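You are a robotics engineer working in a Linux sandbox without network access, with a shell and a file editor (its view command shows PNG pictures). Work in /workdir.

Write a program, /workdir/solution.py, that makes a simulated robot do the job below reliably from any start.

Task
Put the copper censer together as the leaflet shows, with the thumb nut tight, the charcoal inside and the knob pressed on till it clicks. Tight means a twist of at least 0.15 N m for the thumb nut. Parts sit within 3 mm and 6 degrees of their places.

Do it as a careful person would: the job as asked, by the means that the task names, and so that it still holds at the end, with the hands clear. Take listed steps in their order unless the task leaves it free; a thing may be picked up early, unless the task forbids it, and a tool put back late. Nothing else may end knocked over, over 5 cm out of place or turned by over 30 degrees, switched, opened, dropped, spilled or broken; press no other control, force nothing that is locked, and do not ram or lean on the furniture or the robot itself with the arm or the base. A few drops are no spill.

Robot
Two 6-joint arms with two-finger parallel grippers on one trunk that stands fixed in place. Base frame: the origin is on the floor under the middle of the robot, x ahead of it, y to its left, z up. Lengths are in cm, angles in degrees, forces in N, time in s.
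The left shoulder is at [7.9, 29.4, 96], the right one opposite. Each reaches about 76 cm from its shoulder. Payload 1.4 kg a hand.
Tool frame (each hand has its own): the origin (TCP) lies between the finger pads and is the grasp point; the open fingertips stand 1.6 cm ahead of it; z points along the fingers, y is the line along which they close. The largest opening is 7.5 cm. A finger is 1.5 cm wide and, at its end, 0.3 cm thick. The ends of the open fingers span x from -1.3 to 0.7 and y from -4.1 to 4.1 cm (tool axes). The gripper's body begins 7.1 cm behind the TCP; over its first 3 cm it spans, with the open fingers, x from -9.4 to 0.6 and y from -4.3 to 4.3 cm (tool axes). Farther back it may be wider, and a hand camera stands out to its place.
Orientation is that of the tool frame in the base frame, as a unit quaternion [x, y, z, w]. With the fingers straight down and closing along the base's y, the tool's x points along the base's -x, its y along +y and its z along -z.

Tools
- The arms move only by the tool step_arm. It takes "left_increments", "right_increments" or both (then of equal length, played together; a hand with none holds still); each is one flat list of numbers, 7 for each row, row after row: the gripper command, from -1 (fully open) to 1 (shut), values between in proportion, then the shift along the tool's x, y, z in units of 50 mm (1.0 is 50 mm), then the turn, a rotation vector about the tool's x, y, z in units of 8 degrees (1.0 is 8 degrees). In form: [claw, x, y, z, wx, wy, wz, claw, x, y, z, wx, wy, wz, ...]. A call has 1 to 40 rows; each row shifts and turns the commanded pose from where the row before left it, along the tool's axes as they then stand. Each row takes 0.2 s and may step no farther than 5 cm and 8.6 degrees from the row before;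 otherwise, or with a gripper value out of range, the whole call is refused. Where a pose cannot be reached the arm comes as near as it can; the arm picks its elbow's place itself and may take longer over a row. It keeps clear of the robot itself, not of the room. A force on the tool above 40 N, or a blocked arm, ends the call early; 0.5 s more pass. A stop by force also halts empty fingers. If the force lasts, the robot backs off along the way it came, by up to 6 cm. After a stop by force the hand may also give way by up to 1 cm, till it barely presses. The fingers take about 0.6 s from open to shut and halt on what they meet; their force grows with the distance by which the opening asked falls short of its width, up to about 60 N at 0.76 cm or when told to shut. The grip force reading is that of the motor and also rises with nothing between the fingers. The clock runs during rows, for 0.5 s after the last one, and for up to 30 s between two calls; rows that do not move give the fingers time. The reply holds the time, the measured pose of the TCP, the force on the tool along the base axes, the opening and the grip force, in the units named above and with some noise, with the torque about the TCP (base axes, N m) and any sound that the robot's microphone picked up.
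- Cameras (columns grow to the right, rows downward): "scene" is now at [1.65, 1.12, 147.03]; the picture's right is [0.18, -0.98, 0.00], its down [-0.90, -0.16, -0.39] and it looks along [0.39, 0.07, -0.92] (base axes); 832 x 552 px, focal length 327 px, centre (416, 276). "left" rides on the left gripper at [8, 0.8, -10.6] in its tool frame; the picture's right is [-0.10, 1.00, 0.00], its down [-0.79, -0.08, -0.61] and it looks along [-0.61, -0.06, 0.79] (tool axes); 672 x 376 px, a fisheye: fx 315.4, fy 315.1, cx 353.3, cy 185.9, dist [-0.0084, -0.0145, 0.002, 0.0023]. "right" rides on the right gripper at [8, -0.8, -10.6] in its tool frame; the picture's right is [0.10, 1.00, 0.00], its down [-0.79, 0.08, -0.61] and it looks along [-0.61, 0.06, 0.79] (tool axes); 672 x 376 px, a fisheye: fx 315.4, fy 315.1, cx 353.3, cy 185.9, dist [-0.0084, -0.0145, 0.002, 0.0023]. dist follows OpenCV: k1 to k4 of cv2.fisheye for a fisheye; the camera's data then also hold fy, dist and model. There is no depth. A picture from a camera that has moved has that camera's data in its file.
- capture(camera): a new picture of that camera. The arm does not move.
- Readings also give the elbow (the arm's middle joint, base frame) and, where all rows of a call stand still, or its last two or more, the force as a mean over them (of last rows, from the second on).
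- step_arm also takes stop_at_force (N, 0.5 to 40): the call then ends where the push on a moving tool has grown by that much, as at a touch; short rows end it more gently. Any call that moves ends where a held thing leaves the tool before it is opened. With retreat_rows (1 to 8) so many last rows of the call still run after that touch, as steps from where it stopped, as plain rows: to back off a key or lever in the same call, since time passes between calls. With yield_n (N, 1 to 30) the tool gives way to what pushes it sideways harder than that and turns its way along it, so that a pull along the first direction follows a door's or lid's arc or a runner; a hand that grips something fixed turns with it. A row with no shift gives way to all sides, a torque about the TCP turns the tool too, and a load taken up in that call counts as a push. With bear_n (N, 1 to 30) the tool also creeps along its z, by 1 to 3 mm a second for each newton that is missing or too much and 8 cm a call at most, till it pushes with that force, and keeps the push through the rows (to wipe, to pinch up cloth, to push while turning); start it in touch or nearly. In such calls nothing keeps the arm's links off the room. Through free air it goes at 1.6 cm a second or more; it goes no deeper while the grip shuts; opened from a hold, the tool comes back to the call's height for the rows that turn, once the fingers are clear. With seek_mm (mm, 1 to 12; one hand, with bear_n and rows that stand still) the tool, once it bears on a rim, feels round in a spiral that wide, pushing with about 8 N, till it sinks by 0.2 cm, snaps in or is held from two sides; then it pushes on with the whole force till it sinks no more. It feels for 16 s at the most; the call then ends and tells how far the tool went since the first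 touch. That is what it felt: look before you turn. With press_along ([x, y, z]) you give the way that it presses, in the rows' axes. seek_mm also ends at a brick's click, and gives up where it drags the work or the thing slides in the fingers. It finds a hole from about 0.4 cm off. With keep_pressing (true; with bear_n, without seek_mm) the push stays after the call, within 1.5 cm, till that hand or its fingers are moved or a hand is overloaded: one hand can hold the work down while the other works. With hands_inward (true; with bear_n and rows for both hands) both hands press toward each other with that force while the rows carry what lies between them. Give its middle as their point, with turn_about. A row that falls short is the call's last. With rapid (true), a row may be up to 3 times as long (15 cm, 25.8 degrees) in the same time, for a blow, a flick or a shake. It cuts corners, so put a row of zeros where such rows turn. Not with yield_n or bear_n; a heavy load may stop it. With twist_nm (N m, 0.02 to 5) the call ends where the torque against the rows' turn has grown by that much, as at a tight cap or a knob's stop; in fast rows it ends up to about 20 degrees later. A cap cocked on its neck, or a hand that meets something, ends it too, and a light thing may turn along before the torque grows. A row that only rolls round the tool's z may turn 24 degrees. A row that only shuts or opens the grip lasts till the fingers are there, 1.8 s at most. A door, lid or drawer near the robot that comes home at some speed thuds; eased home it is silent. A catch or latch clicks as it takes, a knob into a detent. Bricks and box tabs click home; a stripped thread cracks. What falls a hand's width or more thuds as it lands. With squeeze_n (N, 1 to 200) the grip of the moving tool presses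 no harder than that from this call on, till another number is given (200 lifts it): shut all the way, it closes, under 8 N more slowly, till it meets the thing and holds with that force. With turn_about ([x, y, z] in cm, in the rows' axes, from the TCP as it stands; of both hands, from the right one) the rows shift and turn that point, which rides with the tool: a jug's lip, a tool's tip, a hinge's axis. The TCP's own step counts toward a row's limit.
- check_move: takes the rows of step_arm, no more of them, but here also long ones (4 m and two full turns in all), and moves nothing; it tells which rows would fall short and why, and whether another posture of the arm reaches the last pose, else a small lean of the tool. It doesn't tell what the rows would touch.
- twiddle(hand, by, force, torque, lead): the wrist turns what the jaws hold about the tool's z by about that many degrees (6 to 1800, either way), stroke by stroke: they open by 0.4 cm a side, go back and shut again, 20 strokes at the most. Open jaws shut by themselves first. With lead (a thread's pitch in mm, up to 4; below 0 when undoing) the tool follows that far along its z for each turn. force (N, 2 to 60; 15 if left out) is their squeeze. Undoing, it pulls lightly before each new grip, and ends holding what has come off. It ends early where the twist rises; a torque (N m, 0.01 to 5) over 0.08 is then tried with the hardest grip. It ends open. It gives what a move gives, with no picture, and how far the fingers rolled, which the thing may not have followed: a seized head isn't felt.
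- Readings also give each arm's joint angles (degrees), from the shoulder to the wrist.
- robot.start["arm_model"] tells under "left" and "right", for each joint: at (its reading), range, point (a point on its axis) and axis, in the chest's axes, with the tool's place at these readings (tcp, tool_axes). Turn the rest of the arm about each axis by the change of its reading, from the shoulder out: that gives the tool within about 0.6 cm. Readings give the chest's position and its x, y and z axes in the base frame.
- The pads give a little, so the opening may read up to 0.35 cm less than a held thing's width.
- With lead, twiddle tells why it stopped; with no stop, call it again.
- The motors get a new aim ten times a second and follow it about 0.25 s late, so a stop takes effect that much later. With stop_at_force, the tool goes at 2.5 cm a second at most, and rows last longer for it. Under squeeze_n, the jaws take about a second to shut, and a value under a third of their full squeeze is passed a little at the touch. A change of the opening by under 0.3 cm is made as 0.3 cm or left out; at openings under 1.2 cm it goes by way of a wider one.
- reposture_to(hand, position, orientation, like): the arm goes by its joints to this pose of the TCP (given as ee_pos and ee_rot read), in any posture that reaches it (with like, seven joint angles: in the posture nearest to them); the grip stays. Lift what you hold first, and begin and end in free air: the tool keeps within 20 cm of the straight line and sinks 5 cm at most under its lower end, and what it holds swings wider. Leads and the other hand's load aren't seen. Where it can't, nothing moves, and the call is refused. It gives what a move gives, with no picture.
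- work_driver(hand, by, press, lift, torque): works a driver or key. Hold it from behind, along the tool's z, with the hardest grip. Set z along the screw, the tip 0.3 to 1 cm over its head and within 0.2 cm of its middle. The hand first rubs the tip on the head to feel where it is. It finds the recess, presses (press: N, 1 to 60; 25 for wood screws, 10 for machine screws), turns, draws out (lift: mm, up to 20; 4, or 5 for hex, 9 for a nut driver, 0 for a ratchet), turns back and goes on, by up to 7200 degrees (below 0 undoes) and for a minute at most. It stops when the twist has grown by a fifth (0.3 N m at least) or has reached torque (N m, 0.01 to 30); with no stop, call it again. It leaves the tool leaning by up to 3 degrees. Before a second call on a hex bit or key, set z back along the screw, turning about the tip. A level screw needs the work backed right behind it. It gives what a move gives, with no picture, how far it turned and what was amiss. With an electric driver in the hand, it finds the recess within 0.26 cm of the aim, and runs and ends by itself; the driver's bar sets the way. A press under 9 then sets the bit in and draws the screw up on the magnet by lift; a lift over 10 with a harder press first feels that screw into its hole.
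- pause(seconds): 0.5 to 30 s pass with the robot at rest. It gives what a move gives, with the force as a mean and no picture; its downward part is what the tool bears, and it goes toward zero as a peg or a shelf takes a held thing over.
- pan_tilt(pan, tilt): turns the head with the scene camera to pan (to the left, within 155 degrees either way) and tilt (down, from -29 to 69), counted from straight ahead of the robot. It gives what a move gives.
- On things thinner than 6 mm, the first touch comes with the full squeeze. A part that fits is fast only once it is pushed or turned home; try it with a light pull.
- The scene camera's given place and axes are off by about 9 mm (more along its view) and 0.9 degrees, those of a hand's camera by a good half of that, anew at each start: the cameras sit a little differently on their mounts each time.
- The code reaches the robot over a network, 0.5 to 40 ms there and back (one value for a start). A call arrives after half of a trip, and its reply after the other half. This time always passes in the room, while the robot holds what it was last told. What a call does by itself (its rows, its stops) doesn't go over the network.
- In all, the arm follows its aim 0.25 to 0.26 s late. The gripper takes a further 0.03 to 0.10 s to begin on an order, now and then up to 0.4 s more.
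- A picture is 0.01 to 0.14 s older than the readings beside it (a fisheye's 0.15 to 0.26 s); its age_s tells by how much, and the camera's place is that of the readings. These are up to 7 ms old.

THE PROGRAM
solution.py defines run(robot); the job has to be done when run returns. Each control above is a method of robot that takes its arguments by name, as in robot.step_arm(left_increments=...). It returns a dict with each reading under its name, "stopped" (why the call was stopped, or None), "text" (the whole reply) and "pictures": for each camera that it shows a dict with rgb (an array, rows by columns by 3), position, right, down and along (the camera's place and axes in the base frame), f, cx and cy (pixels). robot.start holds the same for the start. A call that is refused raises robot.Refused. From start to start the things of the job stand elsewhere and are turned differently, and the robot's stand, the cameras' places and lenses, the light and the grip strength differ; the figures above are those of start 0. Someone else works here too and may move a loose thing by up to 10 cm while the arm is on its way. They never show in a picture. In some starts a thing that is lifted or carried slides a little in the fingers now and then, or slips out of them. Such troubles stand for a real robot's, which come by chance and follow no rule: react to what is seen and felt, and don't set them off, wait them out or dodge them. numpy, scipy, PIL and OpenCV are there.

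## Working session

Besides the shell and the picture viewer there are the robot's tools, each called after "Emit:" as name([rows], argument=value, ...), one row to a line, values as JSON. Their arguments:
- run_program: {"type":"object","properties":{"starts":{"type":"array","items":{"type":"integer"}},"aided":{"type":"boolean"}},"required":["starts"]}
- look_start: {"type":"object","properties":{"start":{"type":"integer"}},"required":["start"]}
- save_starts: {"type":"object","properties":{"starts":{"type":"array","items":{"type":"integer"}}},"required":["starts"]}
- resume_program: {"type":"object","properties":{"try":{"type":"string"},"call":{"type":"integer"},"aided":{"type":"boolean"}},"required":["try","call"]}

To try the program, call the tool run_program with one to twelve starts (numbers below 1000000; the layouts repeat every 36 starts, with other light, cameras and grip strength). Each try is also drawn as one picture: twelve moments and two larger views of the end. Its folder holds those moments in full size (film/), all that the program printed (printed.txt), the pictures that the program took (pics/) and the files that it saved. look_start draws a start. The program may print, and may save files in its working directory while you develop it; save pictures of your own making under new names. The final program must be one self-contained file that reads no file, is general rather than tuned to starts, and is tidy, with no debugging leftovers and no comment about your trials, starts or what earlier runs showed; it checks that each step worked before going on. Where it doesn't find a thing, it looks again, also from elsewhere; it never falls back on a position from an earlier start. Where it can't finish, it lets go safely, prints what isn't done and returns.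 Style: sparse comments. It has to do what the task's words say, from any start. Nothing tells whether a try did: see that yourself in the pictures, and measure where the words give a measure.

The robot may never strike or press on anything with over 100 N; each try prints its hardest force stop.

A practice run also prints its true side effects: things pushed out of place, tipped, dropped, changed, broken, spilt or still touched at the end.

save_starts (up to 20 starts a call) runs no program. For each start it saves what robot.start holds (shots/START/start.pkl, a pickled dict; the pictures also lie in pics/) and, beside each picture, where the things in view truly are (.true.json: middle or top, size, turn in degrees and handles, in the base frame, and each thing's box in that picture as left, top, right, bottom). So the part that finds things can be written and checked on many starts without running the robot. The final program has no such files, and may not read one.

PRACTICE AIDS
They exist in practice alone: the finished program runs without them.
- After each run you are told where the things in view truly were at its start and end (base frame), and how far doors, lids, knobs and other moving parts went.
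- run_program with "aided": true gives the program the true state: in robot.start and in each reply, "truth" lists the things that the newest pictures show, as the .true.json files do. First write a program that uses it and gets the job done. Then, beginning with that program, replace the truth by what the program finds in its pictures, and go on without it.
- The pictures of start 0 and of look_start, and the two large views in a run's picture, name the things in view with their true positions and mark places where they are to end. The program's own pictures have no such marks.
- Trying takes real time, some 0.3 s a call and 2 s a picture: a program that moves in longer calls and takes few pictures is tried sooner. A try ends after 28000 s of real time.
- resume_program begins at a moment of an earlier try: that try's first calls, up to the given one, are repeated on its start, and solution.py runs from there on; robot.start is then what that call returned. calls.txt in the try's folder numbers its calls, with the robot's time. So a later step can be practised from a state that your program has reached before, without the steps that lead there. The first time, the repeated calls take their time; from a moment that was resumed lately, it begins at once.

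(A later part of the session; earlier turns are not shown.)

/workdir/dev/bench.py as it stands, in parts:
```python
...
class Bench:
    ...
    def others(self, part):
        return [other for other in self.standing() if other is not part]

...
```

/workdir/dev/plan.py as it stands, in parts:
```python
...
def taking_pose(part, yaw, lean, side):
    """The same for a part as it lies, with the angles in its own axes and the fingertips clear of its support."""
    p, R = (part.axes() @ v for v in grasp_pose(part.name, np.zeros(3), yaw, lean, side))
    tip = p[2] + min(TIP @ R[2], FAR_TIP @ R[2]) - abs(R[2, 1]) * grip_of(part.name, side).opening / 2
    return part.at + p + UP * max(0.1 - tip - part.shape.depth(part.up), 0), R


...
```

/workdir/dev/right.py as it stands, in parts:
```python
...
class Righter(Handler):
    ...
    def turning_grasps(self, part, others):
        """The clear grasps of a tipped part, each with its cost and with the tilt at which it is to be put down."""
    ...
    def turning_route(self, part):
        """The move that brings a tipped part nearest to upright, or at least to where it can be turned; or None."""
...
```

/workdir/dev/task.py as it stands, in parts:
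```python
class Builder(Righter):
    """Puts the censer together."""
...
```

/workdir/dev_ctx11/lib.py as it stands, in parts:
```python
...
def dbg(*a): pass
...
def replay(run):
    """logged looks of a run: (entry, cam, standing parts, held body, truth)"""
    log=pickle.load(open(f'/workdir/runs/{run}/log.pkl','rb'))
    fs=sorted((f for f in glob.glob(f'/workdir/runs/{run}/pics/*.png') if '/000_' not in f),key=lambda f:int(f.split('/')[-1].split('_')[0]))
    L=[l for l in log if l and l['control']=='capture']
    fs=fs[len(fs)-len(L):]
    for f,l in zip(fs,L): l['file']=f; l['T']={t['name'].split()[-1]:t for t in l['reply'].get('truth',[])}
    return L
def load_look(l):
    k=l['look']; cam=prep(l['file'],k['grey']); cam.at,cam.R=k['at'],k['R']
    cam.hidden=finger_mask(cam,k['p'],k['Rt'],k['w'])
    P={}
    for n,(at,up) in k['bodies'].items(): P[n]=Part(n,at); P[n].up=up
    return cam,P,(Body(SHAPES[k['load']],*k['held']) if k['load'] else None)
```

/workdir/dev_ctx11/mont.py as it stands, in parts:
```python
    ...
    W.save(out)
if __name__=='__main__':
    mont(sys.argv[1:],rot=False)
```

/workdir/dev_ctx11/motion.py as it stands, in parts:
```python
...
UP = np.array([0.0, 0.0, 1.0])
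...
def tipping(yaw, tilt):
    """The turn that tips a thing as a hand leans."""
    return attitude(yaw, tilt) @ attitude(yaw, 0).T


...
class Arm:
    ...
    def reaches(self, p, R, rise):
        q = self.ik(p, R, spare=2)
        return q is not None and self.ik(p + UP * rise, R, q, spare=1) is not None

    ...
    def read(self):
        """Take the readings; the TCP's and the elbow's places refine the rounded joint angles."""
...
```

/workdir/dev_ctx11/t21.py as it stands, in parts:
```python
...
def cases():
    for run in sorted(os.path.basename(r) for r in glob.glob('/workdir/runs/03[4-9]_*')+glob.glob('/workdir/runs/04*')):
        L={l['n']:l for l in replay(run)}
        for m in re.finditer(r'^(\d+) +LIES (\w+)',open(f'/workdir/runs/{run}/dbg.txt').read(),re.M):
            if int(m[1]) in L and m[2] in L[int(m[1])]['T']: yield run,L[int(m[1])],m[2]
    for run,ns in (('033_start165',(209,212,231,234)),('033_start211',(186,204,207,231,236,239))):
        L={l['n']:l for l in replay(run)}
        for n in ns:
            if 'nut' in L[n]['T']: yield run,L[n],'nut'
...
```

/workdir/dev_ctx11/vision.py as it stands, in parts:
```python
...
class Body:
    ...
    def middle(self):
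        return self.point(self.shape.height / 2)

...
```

Emit:
run_program(starts=[312,313,314,315,316,317,318,319,320,321,322,323], aided=true)

```text
start 312: the program ran to its end; ended at 814 s after 342 calls; force stops 0; side effects: none; picture: runs/047_start312/film.png
truly, at the start (base frame, cm): onyx censer foot middle [46.5, 0.6, 78.7], turned 80.0 degrees; turned stem middle [53.3, -13.6, 76.0], turned 19.0 degrees; brass ash dish middle [50.9, 25.3, 74.6], turned 166.0 degrees; copper bowl middle [57.0, 13.8, 76.5], turned -87.0 degrees; iron fire pan middle [44.1, -25.4, 75.6], turned -71.0 degrees; charcoal disc middle [67.7, -34.3, 74.6], turned 24.0 degrees; pierced lid middle [59.4, -23.0, 77.2], turned -88.0 degrees; thumb nut middle [60.3, 0.3, 74.7], turned 141.0 degrees; wooden knob middle [43.9, 19.4, 75.2], turned -133.0 degrees
truly, at the end (base frame, cm): onyx censer foot middle [43.8, 4.7, 78.7], turned 82.0 degrees; turned stem middle [43.8, 4.7, 78.4], turned 41.0 degrees; copper bowl middle [43.8, 4.7, 83.2], turned -96.0 degrees; iron fire pan middle [44.1, -25.4, 75.6], turned -71.0 degrees; charcoal disc middle [67.7, -34.3, 74.6], turned 24.0 degrees; pierced lid middle [59.4, -23.0, 77.2], turned -88.0 degrees; thumb nut middle [46.0, 5.1, 83.7], turned -13.0 degrees; wooden knob middle [43.9, 19.4, 75.2], turned -133.0 degrees
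Looking again: the bowl slipped out (test).
Looking again: the thumb nut is badly held.
Looking again: the nut slipped out (test).
Looking again: the thumb nut has fallen over and cannot be stood up.
Looking again: the thumb nut has fallen over and cannot be stood up.
Looking again: the thumb nut has fallen over and cannot be stood up.
Looking again: the thumb nut has fallen over and cannot be stood up.
Looking again: the thumb nut has fallen over and cannot be stood up.
Looking again: the thumb nut has fallen over and cannot be stood up.
Looking again: the thumb nut has fallen over and cannot be stood up.
Stopped: the thumb nut has fallen over and cannot be stood up.
Not done: screw the thumb nut on tight; stand the fire pan in the bowl; lay the charcoal on the pan; put the lid on; press the knob on.

start 313: the program ran to its end; ended at 1037 s after 492 calls; force stops 0; side effects: none; picture: runs/047_start313/film.png
truly, at the start (base frame, cm): onyx censer foot middle [46.6, 6.5, 78.7], turned -90.0 degrees; turned stem middle [29.2, 28.7, 76.0], turned -21.0 degrees; brass ash dish middle [29.0, 14.0, 74.6], turned 51.0 degrees; copper bowl middle [47.4, 32.5, 76.5], turned 93.0 degrees; iron fire pan middle [32.6, -15.4, 75.6], turned -129.0 degrees; charcoal disc middle [47.2, -10.6, 74.6], turned 15.0 degrees; pierced lid middle [44.5, 19.5, 77.2], turned -97.0 degrees; thumb nut middle [37.5, 9.3, 74.7], turned 0.0 degrees; wooden knob middle [31.7, 22.5, 75.2], turned 130.0 degrees; leaflet middle [63.4, 3.0, 87.3], turned -90.0 degrees
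truly, at the end (base frame, cm): onyx censer foot middle [34.4, -2.3, 78.7], turned 116.0 degrees; copper bowl middle [34.4, -2.2, 83.2], turned -95.0 degrees; iron fire pan middle [34.4, -2.2, 84.1], turned -129.0 degrees; charcoal disc middle [34.4, -2.2, 85.8], turned 34.0 degrees; pierced lid middle [34.4, -2.3, 88.3], turned -131.0 degrees; wooden knob middle [34.4, -2.3, 91.9], turned 96.0 degrees
Looking again: the bowl slipped out (test).
Looking again: the thumb nut is not where it was.
Looking again: the nut slipped out (test).
Looking again: the disc slipped out (test).
Looking again: the lid slipped out (test).
The censer is put together.

start 314: the program ran to its end; ended at 1373 s after 749 calls; force stops 0; side effects: none; picture: runs/047_start314/film.png
truly, at the start (base frame, cm): onyx censer foot middle [49.7, -4.4, 78.7], turned -4.0 degrees; turned stem middle [41.3, -15.5, 76.0], turned 49.0 degrees; brass ash dish middle [45.6, 17.8, 74.6], turned 20.0 degrees; copper bowl middle [59.2, 10.2, 76.5], turned -77.0 degrees; iron fire pan middle [50.1, -27.0, 75.6], turned -142.0 degrees; charcoal disc middle [40.6, -24.1, 74.6], turned -65.0 degrees; pierced lid middle [61.2, -26.9, 77.2], turned -94.0 degrees; thumb nut middle [62.8, -13.5, 74.7], turned -72.0 degrees; wooden knob middle [39.9, 0.9, 75.2], turned 81.0 degrees
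truly, at the end (base frame, cm): onyx censer foot middle [43.3, -6.4, 78.7], turned -134.0 degrees; turned stem middle [43.2, -6.4, 78.4], turned -74.0 degrees; brass ash dish middle [43.2, -6.5, 81.0], turned -128.0 degrees; copper bowl middle [43.3, -6.4, 83.2], turned 38.0 degrees; iron fire pan middle [43.3, -6.3, 84.1], turned -118.0 degrees; charcoal disc middle [43.4, -6.5, 85.8], turned -44.0 degrees; pierced lid middle [43.2, -6.4, 88.3], turned -65.0 degrees; wooden knob middle [43.2, -6.4, 91.9], turned 70.0 degrees
Looking again: the ash dish is not where it was.
Looking again: the bowl slipped out (test).
Looking again: the bowl is not where it was.
Looking again: the bowl is not where it was.
Looking again: the bowl slipped out of the fingers.
Looking again: the nut slipped out (test).
Looking again: the disc slipped out (test).
Looking again: the knob slipped out (test).
The censer is put together.

start 315: the program ran to its end; ended at 1278 s after 702 calls; force stops 0; side effects: none; picture: runs/047_start315/film.png
truly, at the start (base frame, cm): onyx censer foot middle [54.0, 9.5, 78.7], turned 67.0 degrees; turned stem middle [57.4, 27.8, 76.0], turned -129.0 degrees; brass ash dish middle [54.4, 45.9, 74.6], turned -10.0 degrees; copper bowl middle [35.4, 26.9, 76.5], turned 50.0 degrees; iron fire pan middle [37.3, 3.6, 75.6], turned 130.0 degrees; charcoal disc middle [45.4, -4.4, 74.6], turned 66.0 degrees; pierced lid middle [55.9, -5.2, 77.2], turned 99.0 degrees; thumb nut middle [35.8, 11.7, 74.7], turned 34.0 degrees; wooden knob middle [48.6, 22.9, 75.2], turned 96.0 degrees
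truly, at the end (base frame, cm): onyx censer foot middle [44.0, 34.9, 78.7], turned -47.0 degrees; turned stem middle [43.9, 34.8, 78.4], turned 105.0 degrees; brass ash dish middle [43.9, 34.8, 81.0], turned -159.0 degrees; copper bowl middle [43.9, 34.9, 83.2], turned -71.0 degrees; iron fire pan middle [43.9, 34.9, 84.1], turned -180.0 degrees; charcoal disc middle [43.9, 35.0, 85.8], turned 87.0 degrees; pierced lid middle [43.9, 34.9, 88.3], turned 144.0 degrees; wooden knob middle [43.9, 34.9, 91.9], turned 142.0 degrees
Looking again: the foot is not where it was.
Looking again: the dish slipped out (test).
Looking again: the ash dish is not where it was.
Looking again: the ash dish is not where it was.
Looking again: the nut slipped out (test).
Looking again: the disc slipped out (test).
Looking again: the knob slipped out (test).
The censer is put together.

start 316: the program ran to its end; ended at 1250 s after 678 calls; force stops 0; side effects: none; picture: runs/047_start316/film.png
truly, at the start (base frame, cm): onyx censer foot middle [45.5, 3.0, 78.7], turned -117.0 degrees; turned stem middle [48.8, 30.7, 76.0], turned -23.0 degrees; brass ash dish middle [47.4, 22.5, 74.6], turned -171.0 degrees; copper bowl middle [58.8, 23.7, 76.5], turned -112.0 degrees; iron fire pan middle [62.2, 1.7, 75.6], turned 126.0 degrees; charcoal disc middle [54.8, -9.6, 74.6], turned 105.0 degrees; pierced lid middle [48.1, -20.8, 77.2], turned -179.0 degrees; thumb nut middle [48.1, 16.2, 74.7], turned -87.0 degrees; wooden knob middle [61.8, 8.7, 75.2], turned -139.0 degrees
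truly, at the end (base frame, cm): onyx censer foot middle [45.7, 3.1, 78.7], turned 156.0 degrees; turned stem middle [45.7, 3.1, 78.4], turned -140.0 degrees; copper bowl middle [45.7, 3.1, 83.2], turned 131.0 degrees; iron fire pan middle [45.7, 3.0, 84.1], turned 125.0 degrees; charcoal disc middle [45.6, 3.1, 85.8], turned 122.0 degrees; pierced lid middle [45.7, 3.0, 88.3], turned -150.0 degrees; wooden knob middle [45.7, 3.0, 91.9], turned -163.0 degrees
Looking again: the thumb nut is not where it was.
Looking again: the thumb nut is not where it was.
Looking again: the dish slipped out (test).
Looking again: the ash dish slipped out of the fingers.
Looking again: the nut slipped out (test).
Looking again: the disc slipped out (test).
Looking again: the knob slipped out (test).
The censer is put together.

start 317: the program ran to its end; ended at 932 s after 433 calls; force stops 0; side effects: none; picture: runs/047_start317/film.png
truly, at the start (base frame, cm): onyx censer foot middle [46.9, -4.2, 78.7], turned -161.0 degrees; turned stem middle [69.4, 20.5, 76.0], turned -108.0 degrees; brass ash dish middle [41.6, 23.7, 74.6], turned -125.0 degrees; copper bowl middle [56.5, 16.2, 76.5], turned 11.0 degrees; iron fire pan middle [59.0, -10.5, 75.6], turned -15.0 degrees; charcoal disc middle [51.5, -15.6, 74.6], turned -42.0 degrees; pierced lid middle [51.2, -26.2, 77.2], turned -175.0 degrees; thumb nut middle [40.0, -26.5, 74.7], turned 46.0 degrees; wooden knob middle [41.0, 11.0, 75.2], turned -64.0 degrees
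truly, at the end (base frame, cm): onyx censer foot middle [43.8, -3.5, 78.7], turned -158.0 degrees; turned stem middle [43.8, -3.5, 78.4], turned -129.0 degrees; brass ash dish middle [43.7, -3.5, 81.0], turned -156.0 degrees; copper bowl middle [43.8, -3.4, 83.2], turned 120.0 degrees; iron fire pan middle [59.0, -10.5, 75.6], turned -15.0 degrees; charcoal disc middle [51.5, -15.6, 74.6], turned -42.0 degrees; pierced lid middle [51.2, -26.2, 77.2], turned -175.0 degrees; thumb nut middle [42.2, -2.7, 83.9], turned 50.0 degrees; wooden knob middle [41.0, 11.0, 75.2], turned -64.0 degrees
Looking again: the bowl slipped out (test).
Looking again: the nut slipped out (test).
Looking again: the thumb nut has fallen over and cannot be stood up.
Looking again: the thumb nut has fallen over and cannot be stood up.
Looking again: the thumb nut has fallen over and cannot be stood up.
Looking again: the thumb nut has fallen over and cannot be stood up.
Looking again: the thumb nut has fallen over and cannot be stood up.
Looking again: the thumb nut has fallen over and cannot be stood up.
Looking again: the thumb nut has fallen over and cannot be stood up.
Looking again: the thumb nut has fallen over and cannot be stood up.
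Stopped: the thumb nut has fallen over and cannot be stood up.
Not done: screw the thumb nut on tight; stand the fire pan in the bowl; lay the charcoal on the pan; put the lid on; press the knob on.

start 318: the program ran to its end; ended at 1363 s after 654 calls; force stops 0; side effects: none; picture: runs/047_start318/film.png
truly, at the start (base frame, cm): onyx censer foot middle [56.1, -13.2, 78.7], turned 95.0 degrees; turned stem middle [39.7, 0.9, 76.0], turned 135.0 degrees; brass ash dish middle [36.8, 15.8, 74.6], turned -95.0 degrees; copper bowl middle [55.3, 4.8, 76.5], turned 97.0 degrees; iron fire pan middle [36.2, -34.5, 75.6], turned -29.0 degrees; charcoal disc middle [42.6, -16.0, 74.6], turned 89.0 degrees; pierced lid middle [55.5, -28.4, 77.2], turned 67.0 degrees; thumb nut middle [32.9, -5.9, 74.7], turned -180.0 degrees; wooden knob middle [46.3, -2.1, 75.2], turned -139.0 degrees; leaflet middle [73.3, -12.8, 87.3], turned -90.0 degrees
truly, at the end (base frame, cm): onyx censer foot middle [41.3, 9.3, 78.7], turned -2.0 degrees; turned stem middle [41.3, 9.2, 78.4], turned 40.0 degrees; copper bowl middle [41.3, 9.3, 83.2], turned -38.0 degrees; iron fire pan middle [41.2, 9.3, 84.1], turned 19.0 degrees; charcoal disc middle [41.2, 9.3, 85.8], turned 115.0 degrees; pierced lid middle [41.3, 9.2, 88.3], turned 113.0 degrees; wooden knob middle [41.3, 9.2, 91.9], turned -156.0 degrees
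Looking again: the dish slipped out (test).
Looking again: the ash dish is badly held.
Looking again: the nut slipped out (test).
Looking again: the fire pan is not where it was.
Looking again: the pan slipped out (test).
Looking again: the lid slipped out (test).
The censer is put together.

start 319: the program ran to its end; ended at 731 s after 308 calls; force stops 0; side effects: none; picture: runs/047_start319/film.png
truly, at the start (base frame, cm): onyx censer foot middle [50.6, 2.7, 78.7], turned -86.0 degrees; turned stem middle [54.1, 31.7, 76.0], turned 73.0 degrees; brass ash dish middle [48.8, 24.4, 74.6], turned 32.0 degrees; copper bowl middle [63.3, 17.4, 76.5], turned 111.0 degrees; iron fire pan middle [46.0, -18.1, 75.6], turned 52.0 degrees; charcoal disc middle [54.9, -18.8, 74.6], turned -138.0 degrees; pierced lid middle [66.6, -9.3, 77.2], turned -88.0 degrees; thumb nut middle [48.5, -6.8, 74.7], turned -98.0 degrees; wooden knob middle [65.5, 5.8, 75.2], turned 5.0 degrees
truly, at the end (base frame, cm): onyx censer foot middle [48.4, 14.6, 78.7], turned -74.0 degrees; turned stem middle [48.4, 14.7, 78.4], turned 54.0 degrees; brass ash dish middle [50.7, 14.4, 79.2], turned 79.0 degrees; copper bowl middle [63.3, 17.4, 76.5], turned 111.0 degrees; iron fire pan middle [46.0, -18.1, 75.6], turned 52.0 degrees; charcoal disc middle [54.9, -18.8, 74.6], turned -138.0 degrees; pierced lid middle [66.6, -9.3, 77.2], turned -88.0 degrees; thumb nut middle [48.5, -6.8, 74.7], turned -98.0 degrees; wooden knob middle [65.5, 5.8, 75.2], turned 5.0 degrees
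Looking again: the dish slipped out (test).
Looking again: the ash dish is not where it was.
Looking again: the ash dish is not where it was.
Looking again: the ash dish has fallen over and cannot be stood up.
Looking again: the ash dish is not where it was.
Looking again: the ash dish is not where it was.
Looking again: the ash dish is not where it was.
Looking again: the ash dish is not where it was.
Looking again: the ash dish has fallen over and cannot be stood up.
Stopped: the ash dish is not where it was.
Not done: put the ash dish on the rod; put the bowl on the rod; screw the thumb nut on tight; stand the fire pan in the bowl; lay the charcoal on the pan; put the lid on; press the knob on.

start 320: the program ran to its end; ended at 956 s after 485 calls; force stops 0; side effects: none; picture: runs/047_start320/film.png
truly, at the start (base frame, cm): onyx censer foot middle [49.3, -2.3, 78.7], turned -26.0 degrees; turned stem middle [37.2, 25.1, 76.0], turned -97.0 degrees; brass ash dish middle [40.1, 10.9, 74.6], turned -162.0 degrees; copper bowl middle [57.2, 16.6, 76.5], turned -3.0 degrees; iron fire pan middle [41.2, -20.0, 75.6], turned 174.0 degrees; charcoal disc middle [51.2, -19.5, 74.6], turned -118.0 degrees; pierced lid middle [55.8, -30.7, 77.2], turned -43.0 degrees; thumb nut middle [34.1, -22.6, 74.7], turned -8.0 degrees; wooden knob middle [48.6, 15.1, 75.2], turned -136.0 degrees
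truly, at the end (base frame, cm): onyx censer foot middle [43.5, -1.9, 78.7], turned -160.0 degrees; copper bowl middle [43.5, -2.0, 83.2], turned -170.0 degrees; iron fire pan middle [43.4, -2.0, 84.1], turned -166.0 degrees; charcoal disc middle [43.4, -2.1, 85.8], turned -94.0 degrees; pierced lid middle [43.5, -2.1, 88.3], turned -9.0 degrees; wooden knob middle [43.5, -2.1, 91.9], turned -157.0 degrees
Looking again: the stem is not where it was.
Looking again: the dish slipped out (test).
Looking again: the nut slipped out (test).
Looking again: the disc slipped out (test).
Looking again: the right arm fell short of its aim.
The censer is put together.

start 321: the program ran to its end; ended at 842 s after 360 calls; force stops 0; side effects: none; picture: runs/047_start321/film.png
truly, at the start (base frame, cm): onyx censer foot middle [47.2, 9.0, 78.7], turned -63.0 degrees; turned stem middle [59.1, 2.0, 76.0], turned 124.0 degrees; brass ash dish middle [41.9, 29.2, 74.6], turned -97.0 degrees; copper bowl middle [60.2, 28.7, 76.5], turned -114.0 degrees; iron fire pan middle [57.6, -25.1, 75.6], turned 125.0 degrees; charcoal disc middle [60.0, -6.2, 74.6], turned -135.0 degrees; pierced lid middle [49.0, -7.7, 77.2], turned 160.0 degrees; thumb nut middle [58.7, 10.8, 74.7], turned 112.0 degrees; wooden knob middle [45.7, 22.7, 75.2], turned -170.0 degrees
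truly, at the end (base frame, cm): onyx censer foot middle [44.6, -8.7, 78.7], turned -82.0 degrees; turned stem middle [44.6, -8.7, 78.4], turned 100.0 degrees; brass ash dish middle [17.9, 0.2, 5.2], turned 17.0 degrees; copper bowl middle [60.2, 28.7, 76.5], turned -114.0 degrees; iron fire pan middle [57.6, -25.1, 75.6], turned 125.0 degrees; charcoal disc middle [60.0, -6.2, 74.6], turned -135.0 degrees; pierced lid middle [48.3, -21.7, 77.2], turned 144.0 degrees; thumb nut middle [58.7, 10.8, 74.7], turned 112.0 degrees; wooden knob middle [45.7, 22.7, 75.2], turned -170.0 degrees
Looking again: the dish slipped out (test).
Looking again: the ash dish is not where it was.
Looking again: the ash dish is not where it was.
Looking again: the ash dish is not where it was.
Looking again: the ash dish is not where it was.
Looking again: the ash dish is not where it was.
Looking again: the ash dish is not where it was.
Looking again: the ash dish is not where it was.
Looking again: the ash dish is not where it was.
Stopped: the ash dish is not where it was.
Not done: put the ash dish on the rod; put the bowl on the rod; screw the thumb nut on tight; stand the fire pan in the bowl; lay the charcoal on the pan; put the lid on; press the knob on.

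start 322: the program ran to its end; ended at 733 s after 346 calls; force stops 0; side effects: censer bowl on the floor; picture: runs/047_start322/film.png
truly, at the start (base frame, cm): onyx censer foot middle [44.4, -10.3, 78.7], turned 5.0 degrees; turned stem middle [62.4, 18.6, 76.0], turned 83.0 degrees; brass ash dish middle [53.3, 21.5, 74.6], turned -6.0 degrees; copper bowl middle [58.5, 3.0, 76.5], turned 26.0 degrees; iron fire pan middle [59.1, -30.5, 75.6], turned 92.0 degrees; charcoal disc middle [44.0, -34.4, 74.6], turned -137.0 degrees; pierced lid middle [48.4, -23.2, 77.2], turned 4.0 degrees; thumb nut middle [42.4, 8.1, 74.7], turned 47.0 degrees; wooden knob middle [45.2, 1.4, 75.2], turned -180.0 degrees
truly, at the end (base frame, cm): onyx censer foot middle [44.4, -10.4, 78.7], turned 5.0 degrees; turned stem middle [44.5, -10.3, 78.4], turned 49.0 degrees; brass ash dish middle [44.5, -10.4, 81.0], turned -44.0 degrees; copper bowl middle [38.2, 6.9, 2.5], turned 35.0 degrees; iron fire pan middle [59.1, -30.5, 75.6], turned 92.0 degrees; charcoal disc middle [44.0, -34.4, 74.6], turned -137.0 degrees; pierced lid middle [48.4, -23.2, 77.2], turned 4.0 degrees; thumb nut middle [42.4, 8.1, 74.7], turned 47.0 degrees; wooden knob middle [45.2, 1.4, 75.2], turned -180.0 degrees
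Looking again: the bowl is not where it was.
Looking again: the bowl slipped out (test).
Looking again: the bowl is not where it was.
Looking again: the bowl has fallen over and cannot be stood up.
Looking again: the bowl is not where it was.
Looking again: the bowl has fallen over and cannot be stood up.
Looking again: there is no way to bring the bowl to the censer.
Looking again: there is no way to bring the bowl to the censer.
Looking again: there is no way to bring the bowl to the censer.
Stopped: there is no way to bring the bowl to the censer.
Not done: put the bowl on the rod; screw the thumb nut on tight; stand the fire pan in the bowl; lay the charcoal on the pan; put the lid on; press the knob on.

start 323: the program ran to its end; ended at 1058 s after 561 calls; force stops 0; side effects: none; picture: runs/047_start323/film.png
truly, at the start (base frame, cm): onyx censer foot middle [48.9, 6.9, 78.7], turned -2.0 degrees; turned stem middle [30.4, 32.6, 76.0], turned -103.0 degrees; brass ash dish middle [34.0, 19.8, 74.6], turned 95.0 degrees; copper bowl middle [40.0, 31.3, 76.5], turned 12.0 degrees; iron fire pan middle [51.0, -21.0, 75.6], turned -107.0 degrees; charcoal disc middle [42.5, -24.6, 74.6], turned 108.0 degrees; pierced lid middle [45.2, -10.5, 77.2], turned 98.0 degrees; thumb nut middle [31.7, -12.3, 74.7], turned -36.0 degrees; wooden knob middle [42.4, 19.0, 75.2], turned 63.0 degrees; leaflet middle [66.6, 3.3, 87.3], turned -90.0 degrees
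truly, at the end (base frame, cm): onyx censer foot middle [41.8, 1.6, 78.7], turned -145.0 degrees; turned stem middle [41.8, 1.6, 78.4], turned 40.0 degrees; copper bowl middle [41.8, 1.7, 83.2], turned -161.0 degrees; iron fire pan middle [41.8, 1.7, 84.1], turned -77.0 degrees; charcoal disc middle [41.7, 1.7, 85.8], turned 151.0 degrees; pierced lid middle [41.9, 1.7, 88.3], turned 113.0 degrees; wooden knob middle [41.9, 1.7, 91.9], turned 174.0 degrees
Looking again: the dish slipped out (test).
Looking again: the nut slipped out (test).
Looking again: the disc slipped out (test).
Looking again: the knob slipped out (test).
The censer is put together.
```

```bash
cd /workdir; for s in 312 317 319 322; do echo == $s; awk '/DROPPED/{n++} n>=1' runs/047_start$s/dbg.txt | grep -E "DROPPED|RETRY|found|LIES|PICK|TROUBLE|SITS" | cut -c1-175 | head -24; done
```

```text
== 312
156 DROPPED bowl TRUE bowl off [0. 0.] z 0.05 tilt 0 rel 173 base yaw 82
156 RETRY the bowl slipped out (test)
163 found bowl 0.78 [51.57  4.27 75.13] 43 [ 6.08 -0.43]
166    LIES bowl 0.49:5/-50 0.49:5/-154 0.49:158/84 0.43:152/80 0.41:7/-34 0
166    LIES AT [44.79  3.27 79.74] [ 0.86 -1.28 -0.99]
169    SITS bowl (array([-0.01,  0.03,  0.01]), np.float64(0.2666277666669605)) TRUE bowl off [0. 0.] z 0.05 tilt 0 rel 182 base yaw 82
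169 PICK nut (38, 0, np.float64(-54.08283212142585), np.float64(-10.916190071228998), array([54.33, 20.66, 74.  ]), 0) left
185 RETRY the thumb nut is badly held
204    LIES nut 1.42:0/-180 0.73:180/119 0.73:90/173 0.65:90/155 0.59:90/126 0
204    LIES AT [53.9  16.02 74.  ] [ 0.1  -0.48 -0.01]
204 PICK nut (10, 0, np.float64(-16.245389884192193), np.float64(-34.19831126734309), array([43.94,  4.19, 82.45]), 0) left
230 DROPPED nut TRUE nut off [2.2 0.4] z 0.56 tilt 156 rel 265 base yaw 82
230 RETRY the nut slipped out (test)
266    LIES nut 1.32:156/-175 1.30:156/-178 1.29:157/-178 0.99:34/-91 0.96:24/13 156
266    LIES AT [45.73  4.41 84.22] [ 0.01 -0.66 -0.11]
266 RETRY the thumb nut has fallen over and cannot be stood up
276    LIES nut 1.49:157/-174 1.48:157/-175 1.45:158/-174 1.33:160/-173 1.00:31/-88 156
276    LIES AT [45.76  4.39 84.21] [ 0.03 -0.68 -0.12]
276 RETRY the thumb nut has fallen over and cannot be stood up
286    LIES nut 1.03:34/0 1.00:30/5 0.99:31/-21 0.95:37/1 0.93:32/-14 156
286    LIES AT [46.5   4.32 82.99] [ 0.11 -0.78 -0.14]
286 RETRY the thumb nut has fallen over and cannot be stood up
296    LIES nut 1.17:147/175 1.05:143/167 1.02:32/-3 0.96:40/7 0.95:143/166 156
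296    LIES AT [45.6   4.34 84.3 ] [-0.02 -0.79  0.02]
== 317
191 DROPPED bowl TRUE bowl off [19.6  1.8] z -6.65 tilt 180 rel 359 base yaw -158
191 RETRY the bowl slipped out (test)
198 found bowl 0.99 [62.86 -1.58 78.96] 180 [-0.54  0.12]
201    LIES bowl 0.58:180/46 0.11:0/-180 0.11:43/130 0.08:43/-68 0.06:43/-179 180
201    LIES AT [62.98 -2.21 78.96] [-0.42 -0.51 -0.02]
201 PICK bowl (-138, 0, 15, np.float64(73.56375483876678), array([49.63, 21.16, 74.  ]), 101) left
234    LIES bowl 1.27:43/85 1.26:43/85 0.34:43/37 0.27:0/-180 0.20:43/-76 42
234    LIES AT [49.98 21.28 75.13] [-0.15 -0.11 -0.06]
234 PICK bowl (22, -1, 240, np.float64(-10.947361409690163), array([51.63, 21.16, 74.  ]), 0) left
267    LIES bowl 1.45:0/-180 0.33:43/65 0.25:43/-84 0.23:43/123 0.22:43/83 0
267    LIES AT [51.74 21.35 74.  ] [-0.06 -0.05 -0.02]
267 PICK bowl (19, 1, np.float64(-10.698794902706839), np.float64(-41.93239227772278), array([43.74, -3.91, 80.67]), 0) left
310    SITS bowl (array([-0.02,  0.06,  0.01]), np.float64(0.7769007664978983)) TRUE bowl off [0.  0.1] z 0.05 tilt 0 rel 278 base yaw -158
310 PICK nut (10, 0, np.float64(4.619335177998209), np.float64(34.68671552623438), array([43.56, -4.02, 82.45]), 0) right
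334 DROPPED nut TRUE nut off [-1.6  0.8] z 0.76 tilt 90 rel 208 base yaw -158
334 RETRY the nut slipped out (test)
346    LIES nut 1.08:87/-37 0.97:93/-43 0.96:89/-39 0.52:94/161 0.48:100/-42 90
346    LIES AT [43.34 -3.08 82.32] [ 0.59  0.03 -1.55]
346 RETRY the thumb nut has fallen over and cannot be stood up
356    LIES nut 0.69:124/-59 0.57:130/-60 0.56:123/-68 0.56:38/176 0.52:77/-179 90
356    LIES AT [42.44 -4.01 84.29] [-0.05 -0.81  0.01]
356 RETRY the thumb nut has fallen over and cannot be stood up
367    LIES nut 1.05:89/-41 0.80:120/-65 0.76:120/-64 0.60:97/153 0.52:32/158 90
367    LIES AT [42.63 -3.91 83.82] [-0.09 -0.76 -0.07]
== 319
106 DROPPED dish TRUE dish off [ 2.3 -0.2] z -1.79 tilt 77 rel 153 base yaw -74
106 RETRY the dish slipped out (test)
118    LIES dish 0.89:26/180 0.88:26/180 0.87:25/180 0.87:26/180 0.86:154/-1 77
118    LIES AT [50.71 13.25 78.93] [ 0.27 -1.15  0.26]
118 PICK dish (30, 0, 0, np.float64(-1.231721773263623), array([53.69, 28.96, 74.  ]), -3) left
121 RETRY the ash dish is not where it was
153 found dish 0.85 [45.41 -7.93 76.8 ] 90 [ -5.29 -21.74]
156    LIES dish 0.27:90/125 0.24:90/-57 0.24:90/-60 0.23:90/122 0.21:90/-112 77
156 RETRY the ash dish is not where it was
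168    LIES dish 0.88:105/-11 0.83:75/168 0.83:76/168 0.83:76/168 0.79:103/-12 77
168    LIES AT [51.16 13.5  79.75] [-0.1  -0.79  0.4 ]
168 RETRY the ash dish has fallen over and cannot be stood up
178    LIES dish 0.78:31/155 0.77:31/155 0.77:31/155 0.68:104/-12 0.64:104/-12 77
178    LIES AT [50.78 13.46 78.9 ] [ 0.35 -1.06  0.2 ]
178 PICK dish (34, 0, 345, np.float64(-1.231721773263623), array([53.69, 28.96, 74.  ]), -3) left
182 RETRY the ash dish is not where it was
195    LIES dish 0.80:27/152 0.78:76/168 0.78:27/152 0.78:76/168 0.78:27/152 77
195    LIES AT [50.78 13.46 78.9 ] [ 0.31 -1.07  0.23]
195 PICK dish (30, 0, 330, np.float64(-1.231721773263623), array([53.69, 28.96, 74.  ]), -3) left
198 RETRY the ash dish is not where it was
232 found dish 0.58 [45.49 -8.49 76.8 ] 90 [ -4.7  -23.19]
235    LIES dish 0.28:90/-91 0.27:90/-93 0.23:90/89 0.23:90/91 0.23:90/149 77
235 RETRY the ash dish is not where it was
247    LIES dish 0.86:26/178 0.84:26/178 0.83:26/178 0.83:153/-2 0.83:26/178 77
== 322
243 DROPPED bowl TRUE bowl off [-6.2 17.3] z -80.65 tilt 180 rel 30 base yaw 5
243 RETRY the bowl slipped out (test)
276 found bowl 0.58 [ 43.47 -24.95  75.13] 43 [  6.11 -33.31]
279    LIES bowl 0.25:43/146 0.24:43/28 0.23:43/-117 0.22:43/177 0.20:43/-142 180
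279 RETRY the bowl is not where it was
291    LIES bowl 0.52:98/137 0.36:125/109 0.33:156/69 0.32:127/113 0.31:99/112 180
291    LIES AT [ 45.43 -20.38  75.83] [  9.03 -28.95  72.97]
291 RETRY the bowl has fallen over and cannot be stood up
301    LIES bowl 0.27:43/-158 0.27:43/-21 0.26:0/-180 0.26:43/-52 0.24:43/71 180
301 RETRY the bowl is not where it was
313    LIES bowl 0.62:146/95 0.42:157/71 0.35:119/79 0.28:88/16 0.24:128/61 180
313    LIES AT [ 47.11 -20.92  80.81] [  9.03 -29.18  76.24]
313 RETRY the bowl has fallen over and cannot be stood up
323    LIES bowl 0.55:0/-180 0.41:43/105 0.34:43/-44 0.32:43/38 0.30:43/-122 180
323    LIES AT [ 46.55 -24.48  74.  ] [  8.35 -31.38  73.98]
323 RETRY there is no way to bring the bowl to the censer
330 RETRY there is no way to bring the bowl to the censer
336 RETRY there is no way to bring the bowl to the censer
342 RETRY there is no way to bring the bowl to the censer
342 TROUBLE there is no way to bring the bowl to the censer
```

```bash
cd /workdir; for s in 313 314 315 316 318 320 321 323; do echo == $s; grep -E "DROPPED|RETRY|LIES " runs/047_start$s/dbg.txt | grep -v "(test)" | grep -v "LIES AT"| cut -c1-125 | head -16; done
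```

```text
== 313
160 DROPPED bowl TRUE bowl off [-0.1  0. ] z 0.05 tilt 0 rel 150 base yaw -110
170    LIES bowl 1.34:0/-41 0.46:4/71 0.41:28/172 0.40:167/-80 0.38:82/5 0
175 RETRY the thumb nut is not where it was
185    LIES nut 1.35:0/-180 0.73:90/150 0.68:180/66 0.64:90/168 0.60:90/130 0
209 DROPPED nut TRUE nut off [0. 0.] z 0.66 tilt 0 rel 96 base yaw -110
246    LIES nut 1.05:4/-60 1.02:1/148 1.00:1/146 0.94:1/160 0.94:1/158 0
406 DROPPED disc TRUE disc off [0.  0.1] z -0.06 tilt 0 rel 278 base yaw 116
445 DROPPED lid TRUE lid off [0. 0.] z -0.01 tilt 0 rel 113 base yaw 116
== 314
122 RETRY the ash dish is not where it was
132    LIES dish 1.11:0/-180 0.89:180/-161 0.43:90/-30 0.31:90/150 0.27:90/169 0
210 DROPPED bowl TRUE bowl off [ 0.9 -0.4] z 1.85 tilt 25 rel 264 base yaw -1
221    LIES bowl 0.27:129/-124 0.25:133/-115 0.23:156/-139 0.22:116/133 0.22:85/55 38
221 RETRY the bowl is not where it was
237    LIES bowl  43
237 RETRY the bowl is not where it was
249    LIES bowl 0.64:44/-150 0.46:35/-149 0.27:95/-155 0.26:30/-136 0.23:16/-6 43
281    LIES bowl 1.60:0/-180 0.37:43/-118 0.29:180/-62 0.24:43/23 0.24:43/-147 0
297 RETRY the bowl slipped out of the fingers
307    LIES bowl 1.71:0/-180 0.30:180/72 0.29:43/8 0.14:43/-86 0.14:43/-172 0
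406 DROPPED nut TRUE nut off [0. 0.] z 0.66 tilt 0 rel 307 base yaw -1
418    LIES nut 0.97:3/31 0.97:4/96 0.94:2/30 0.79:75/38 0.79:138/-177 0
632 DROPPED disc TRUE disc off [ 0.1 -0.1] z -0.06 tilt 0 rel 90 base yaw -134
716 DROPPED knob TRUE knob off [-0.1  0. ] z 0.17 tilt 0 rel 204 base yaw -134
== 315
15 RETRY the foot is not where it was
119 DROPPED dish TRUE dish off [0. 0.] z 0.01 tilt 0 rel 252 base yaw 87
131    LIES dish 1.24:179/131 1.23:179/175 1.23:180/129 0.92:2/-18 0.92:2/-25 0
137 RETRY the ash dish is not where it was
153    LIES dish 0.25:90/-173 0.24:90/-115 0.24:90/10 0.21:90/-0 0.20:90/68 0
153 RETRY the ash dish is not where it was
165    LIES dish 1.03:179/-158 1.00:180/-119 0.96:2/33 0.89:3/13 0.86:3/-6 0
199    LIES dish 1.16:0/-180 0.90:180/115 0.29:90/177 0.28:90/-54 0.28:90/126 0
300 DROPPED nut TRUE nut off [0. 0.] z 0.66 tilt 0 rel 345 base yaw 87
312    LIES nut 0.98:1/-41 0.98:0/-57 0.96:0/-38 0.96:0/-19 0.96:1/-73 0
493 DROPPED disc TRUE disc off [0.  0.1] z -0.06 tilt 0 rel 134 base yaw -47
596 DROPPED knob TRUE knob off [-10.4  11.9] z -16.73 tilt 90 rel 112 base yaw -47
606    LIES knob 1.00:90/157 1.00:90/157 0.74:90/-24 0.69:90/-125 0.66:0/-180 90
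638    LIES knob 1.07:90/-90 1.02:90/-92 0.69:90/144 0.67:90/-78 0.62:90/-174 90
665    LIES knob 1.05:0/-180 0.78:90/-148 0.71:90/-167 0.63:90/41 0.62:90/-128 0
== 316
59 RETRY the thumb nut is not where it was
69    LIES nut 1.41:0/-180 0.86:90/166 0.75:90/-23 0.70:180/177 0.67:90/156 0
78 RETRY the thumb nut is not where it was
88    LIES nut 1.42:0/-180 0.95:90/129 0.88:90/136 0.73:180/65 0.67:90/109 0
111 DROPPED dish TRUE dish off [2.3 0.2] z -1.79 tilt 77 rel 260 base yaw -117
123    LIES dish 0.79:77/-171 0.77:104/9 0.41:121/19 0.38:60/-161 0.32:101/-145 77
150    LIES dish 0.87:90/-122 0.86:90/-123 0.85:90/57 0.84:90/-123 0.81:90/57 90
165 RETRY the ash dish slipped out of the fingers
175    LIES dish 1.21:0/-180 0.88:180/-15 0.56:90/-165 0.56:90/15 0.54:90/14 0
286 DROPPED nut TRUE nut off [0. 0.] z 0.66 tilt 0 rel 14 base yaw -117
298    LIES nut 1.12:3/-110 1.10:3/-97 1.05:2/-28 1.04:2/-18 1.04:1/-68 0
514 DROPPED disc TRUE disc off [-0.1  0. ] z -0.06 tilt 0 rel 326 base yaw 156
642 DROPPED knob TRUE knob off [-0.1 -0.1] z 0.17 tilt 0 rel 41 base yaw 156
== 318
143 DROPPED dish TRUE dish off [0. 0.] z 0.01 tilt 0 rel 132 base yaw 126
155    LIES dish 0.96:178/-32 0.91:1/114 0.87:1/93 0.85:0/177 0.68:110/140 0
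176 RETRY the ash dish is badly held
195    LIES dish 1.32:0/-180 0.95:180/-151 0.36:90/152 0.32:90/-28 0.27:90/-8 0
301 DROPPED nut TRUE nut off [0. 0.] z 0.66 tilt 0 rel 74 base yaw 127
313    LIES nut 1.04:2/-68 1.03:2/-0 0.99:5/-87 0.98:3/3 0.93:3/5 0
422 RETRY the fire pan is not where it was
432    LIES pan 1.12:0/-180 0.98:180/75 0.49:90/-158 0.46:90/22 0.44:90/175 0
461 DROPPED pan TRUE pan off [-0.1  0. ] z 0.01 tilt 0 rel 21 base yaw -2
596 DROPPED lid TRUE lid off [0. 0.] z -0.01 tilt 0 rel 115 base yaw -2
== 320
45 RETRY the stem is not where it was
55    LIES stem 1.31:0/-180 0.38:90/157 0.30:90/-7 0.24:90/87 0.22:90/66 0
119 DROPPED dish TRUE dish off [0. 0.] z 0.01 tilt 0 rel 214 base yaw -23
131    LIES dish 0.89:3/-90 0.76:17/38 0.76:177/82 0.75:17/36 0.73:16/34 0
203 DROPPED nut TRUE nut off [0. 0.] z 0.66 tilt 0 rel 35 base yaw -23
216    LIES nut 0.94:8/49 0.90:9/16 0.90:9/21 0.88:9/34 0.85:9/26 0
401 DROPPED disc TRUE disc off [-0.1 -0.2] z -0.06 tilt 0 rel 66 base yaw -160
437 RETRY the right arm fell short of its aim
== 321
164 DROPPED dish TRUE dish off [-26.7   8.9] z -75.79 tilt 180 rel 99 base yaw -82
176    LIES dish 0.25:88/111 0.24:87/-63 0.24:93/-61 0.23:85/125 0.21:87/-62 180
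176 RETRY the ash dish is not where it was
191    LIES dish 0.45:90/74 0.44:90/17 0.44:90/-162 0.41:90/-106 0.38:90/65 180
195 RETRY the ash dish is not where it was
207    LIES dish 0.18:84/100 0.18:38/-169 0.18:92/-85 0.17:92/92 0.16:38/-168 180
207 RETRY the ash dish is not where it was
243    LIES dish 0.25:34/-141 0.23:35/-96 0.22:88/132 0.20:83/143 0.19:125/111 180
243 RETRY the ash dish is not where it was
255    LIES dish 0.22:92/-42 0.22:87/135 0.22:51/-178 0.21:131/109 0.21:81/143 180
255 RETRY the ash dish is not where it was
290    LIES dish 0.27:91/-63 0.27:90/118 0.25:130/72 0.25:88/110 0.21:81/-77 180
290 RETRY the ash dish is not where it was
302    LIES dish 0.74:41/179 0.67:60/179 0.67:119/-6 0.59:131/-8 0.54:52/161 180
306 RETRY the ash dish is not where it was
342    LIES dish 0.29:144/9 0.22:87/97 0.22:48/-108 0.19:89/93 0.18:88/-87 180
== 323
107 DROPPED dish TRUE dish off [-1.9 -8.3] z -6.39 tilt 0 rel 231 base yaw -13
117    LIES dish 1.08:0/-180 0.81:180/-156 0.47:90/-157 0.41:90/23 0.35:90/2 0
251 DROPPED nut TRUE nut off [0. 0.] z 0.66 tilt 0 rel 307 base yaw -14
263    LIES nut 1.11:3/8 1.10:3/-5 1.08:3/-1 1.08:3/-4 0.76:138/167 0
436 DROPPED disc TRUE disc off [-0.1  0.1] z -0.06 tilt 0 rel 296 base yaw -145
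516 DROPPED knob TRUE knob off [-15.6   0.4] z -16.73 tilt 0 rel 291 base yaw -145
527    LIES knob 1.03:0/-180 0.70:90/96 0.68:90/107 0.66:90/-86 0.61:90/-73 0
```

```bash
cd /workdir; cat dev/plantest.py | head -30; grep -E "^bounds| bounds" runs/047_start31[279]/dbg.txt | cut -c1-200; grep -B12 -A3 "fell short" runs/047_start320/dbg.txt | cut -c1-170
```

```text
exec(open('/workdir/dev/lib.py').read())
for _f in ('hands','right','task'): exec(compile(open(f'/workdir/dev/{_f}.py').read(), _f+'.py', 'exec'))
import time
from multiprocessing import Pool
class FakeRobot:
    def __init__(s,st): s.start=pickle.load(open(f'/workdir/shots/{st}/start.pkl','rb'))
class Sim(Builder):
    def pick(self,p,r):
        f=lambda y,at: f"/{y-r.arm.heading(at):.0f}" if abs(y-r.arm.heading(at))>1 else ''
        self.out.append(f"{p.name}:{r.arm.name[0]}{r.lean}{f(r.yaw,p.at)}"+('' if r.end[2]>TABLE+1 else '>')+('!'*(self.leeway//5)))
        p.at=r.end+np.r_[self.rng.normal(0,.2,2),0]*(r.end[2]<TABLE+1)*self.noisy
    def put_down(self,*a): pass
def setup(st,seed=0):
    B=Sim(FakeRobot(st)); T=truth_of(st); B.rng=rng=np.random.default_rng(seed*100+st); B.out=[]; B.noisy=k=seed>0
    g=np.r_[rng.normal(0,.7,2),0]*k
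    B.parts={n:Part(n,T[n]+g+np.r_[rng.normal(0,.2,2),0]*k) for n in T}
    for a in B.arms: a.twist=np.radians(rng.normal(0,2,3))*k; a.shift=rng.normal(0,.4,3)*k
    fr=min(p.at[0]-p.shape.radius for p in B.parts.values()); lf=None
    for c in ['scene','left','right']:
        for x in json.load(open(f'/workdir/shots/{st}/pics/000_{c}.true.json'))['things']:
            if x['name']=='leaflet': lf=x['centre']
    leaf=(lf[0]-10.6,lf[1]-24,lf[1]+24) if lf else (max(max(p.at[0]+p.shape.radius for p in B.parts.values())+3,fr+28),-25,25)
    B.bounds=(fr-1,(min(p.at[1]-p.shape.radius for p in B.parts.values()),max(p.at[1]+p.shape.radius for p in B.parts.values())),leaf)
    return B,fr,lf
def one(job):
    st,seed=job; t=time.time(); B,fr,lf=setup(st,seed); rng=B.rng
    try:
        B.place_foot(); site=B.seat('foot'); B.out.insert(0,f"{site[:2].round()} e{site[0]-B.bounds[0]:.0f} d{min(np.linalg.norm(site[:2]-a.base) for a in B.arms):.0f}")
        moved=rng.choice(list(SEATS)[1:]) if seed>1 else None
        for n in list(SEATS)[1:]:
runs/047_start312/dbg.txt:11 bounds (np.float64(36.46179034647045), array([-37.71,  27.67]), array([ 67.96, -24.96,  23.04])) [-0.04  0.    0.  ]
runs/047_start317/dbg.txt:11 bounds (np.float64(36.289897343499625), array([-31.68,  26.63]), array([ 69.29, -30.18,  17.82])) [ 0.79 -0.39  0.  ]
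runs/047_start319/dbg.txt:12 bounds (np.float64(41.391266270431615), array([-21.84,  31.91]), array([ 74.89, -27.59,  20.41])) [-0.11  0.95  0.  ]
433    search disc 0.92 [0.12 0.11 0.08] 2.5
433    search knob 0.99 [ 1.06  1.79 -0.85] 2.6
433    fit [-0.09 -0.07 -0.03] [-1.02  0.51  0.23] disc:0.96 knob:1.00
433 LOOK right p [43.35 -2.71 95.34] shift [ 0.25 -0.4   0.17] twist [-1.41 -1.23  1.13] foot[ 0.28 -0.66] stem[ 0.28 -0.56] dish[ 0.28 -0.56] bowl[ 0.28 -0.56] nut[ 0.28
436    hold 0.85 0.84 [-0. -0. -0.] [-0.   -0.01  0.  ]
436    search disc 0.94 [ 0.11 -0.13  0.  ] 2.5
436    search knob 0.98 [ 0.23 -0.08  0.04] 1.6
436    fit [-0.04  0.1  -0.08] [-0.26 -0.03  0.18] disc:0.95 knob:1.00
436 LOOK right p [43.5  -2.55 94.1 ] shift [ 0.21 -0.3   0.09] twist [-1.28 -1.05  0.9 ] foot[ 0.4  -0.77] stem[ 0.4  -0.67] dish[ 0.4  -0.67] bowl[ 0.4  -0.67] nut[ 0.4 
436    over [-0.25  0.25  0.01]
436 DROP lid TRUE lid off [-0.2  0.2] z 1.90 tilt 0 rel 152 base yaw -160
437   ! step_arm None {'right hand out of reach, approached as far as the arm can': "row 1 (row 1: the arm can't take that pose from this posture; short by 0.0 cm and 3.0
437 RETRY the right arm fell short of its aim
441 travel right [ 20. -50. 100.] z 94.0562414887403 margin 3.4 23
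442    at [ 0.41 -0.07  1.67] [-1.    0.71 -0.01] sag [-0.8  -1.16  4.16 -3.52  0.27 -0.28]
444    still foot 0.758982241153717
```

```bash
cd /workdir; cat > dev/t52.py <<'E'
exec(open('/workdir/dev/lib.py').read())
for _f in ('hands','right','task'): exec(compile(open(f'/workdir/dev/{_f}.py').read(), _f+'.py', 'exec'))
import re
TRUTH={}
class FakeRobot:
    def __init__(s,st): s.start=pickle.load(open(f'/workdir/shots/{st%36}/start.pkl','rb'))
def state(run,n,name):
    B=Builder(FakeRobot(int(run.split('start')[1])))
    l=[l for l in replay(run) if l['n']==n][0]; cam,P,_=load_look(l)
    B.parts=P
    for k,p in P.items(): p.fitted=k=='foot' or (k!=name and p.at[2]>75 and np.linalg.norm((p.at-P['foot'].at)[:2])<1)
    b=[x for x in open(f'/workdir/runs/{run}/dbg.txt') if ' bounds ' in x][0]
    v=[float(x) for x in re.findall(r'-?\d+\.\d+',b.replace('float64',''))]
    B.bounds=(v[0],v[1:3],v[3:6]); return B,cam,P[name],l
if __name__=='__main__':
  for run,n,name,at,tilt,head in (('047_start312',266,'nut',[45.73,4.41,84.22],156,-175),('047_start317',367,'nut',[42.63,-3.91,83.82],89,-41),('047_start319',168,'dish',[51.16,13.5,79.75],105,-11),('047_start319',168,'dish',[50.0,13.7,79.45],76,168)):
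    B,cam,part,l=state(run,n,name); part.at=np.array(at); part.up=tipping(head,tilt)@UP; part.fallen=True
    g=B.turning_grasps(part,B.others(part))
    print(run,len(g),'foot',B.parts['foot'].at,'mid',part.middle())
    ok=[(round(c),lean,yaw,t,[a.name for a in B.arms if a.reaches(*taking_pose(part,yaw,lean,side),4.0)]) for c,lean,side,yaw,t in sorted(g)]
    print([o for o in ok if o[-1]][:8], len([o for o in ok if o[-1]])); print(ok[:10]); print(B.turning_route(part))
E
python3 dev/t52.py
```

```text
047_start312 0 foot [43.82  4.08 74.  ] mid [46.01  4.43 83.59]
[] 0
[]
None
047_start317 0 foot [43.7  -4.15 74.  ] mid [42.11 -3.46 83.83]
[] 0
[]
None
047_start319 83 foot [48.5  13.74 74.  ] mid [50.6  13.61 79.6 ]
[(102, -94, 0, 90, ['left']), (102, -90, 0, 90, ['left']), (102, -98, 0, 90, ['left']), (103, -86, 0, 90, ['left']), (103, -102, 0, 90, ['left']), (105, -82, 0, 90, ['left']), (107, -78, 0, 90, ['left']), (109, -74, 0, 90, ['left'])] 24
[(102, -94, 0, 90, ['left']), (102, 102, 180, -90, []), (102, -90, 0, 90, ['left']), (102, 98, 180, -90, []), (102, -98, 0, 90, ['left']), (102, 106, 180, -90, []), (103, -86, 0, 90, ['left']), (103, 94, 180, -90, []), (103, 110, 180, -90, []), (103, -102, 0, 90, ['left'])]
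None
047_start319 86 foot [48.5  13.74 74.  ] mid [50.56 13.58 79.59]
[(102, 86, 0, -90, ['left']), (102, 90, 0, -90, ['left']), (102, 82, 0, -90, ['left']), (103, 94, 0, -90, ['left']), (103, 78, 0, -90, ['left']), (104, 98, 0, -90, ['left']), (106, 102, 0, -90, ['left']), (109, 106, 0, -90, ['left'])] 24
[(28, 42, 0, -3, []), (29, -38, 180, 3, []), (29, 46, 0, -3, []), (30, -42, 180, 6, []), (30, 50, 0, -6, []), (33, -46, 180, 9, []), (33, 54, 0, -9, []), (34, -34, 180, 3, []), (39, -50, 180, 12, []), (39, 58, 0, -12, [])]
None
```

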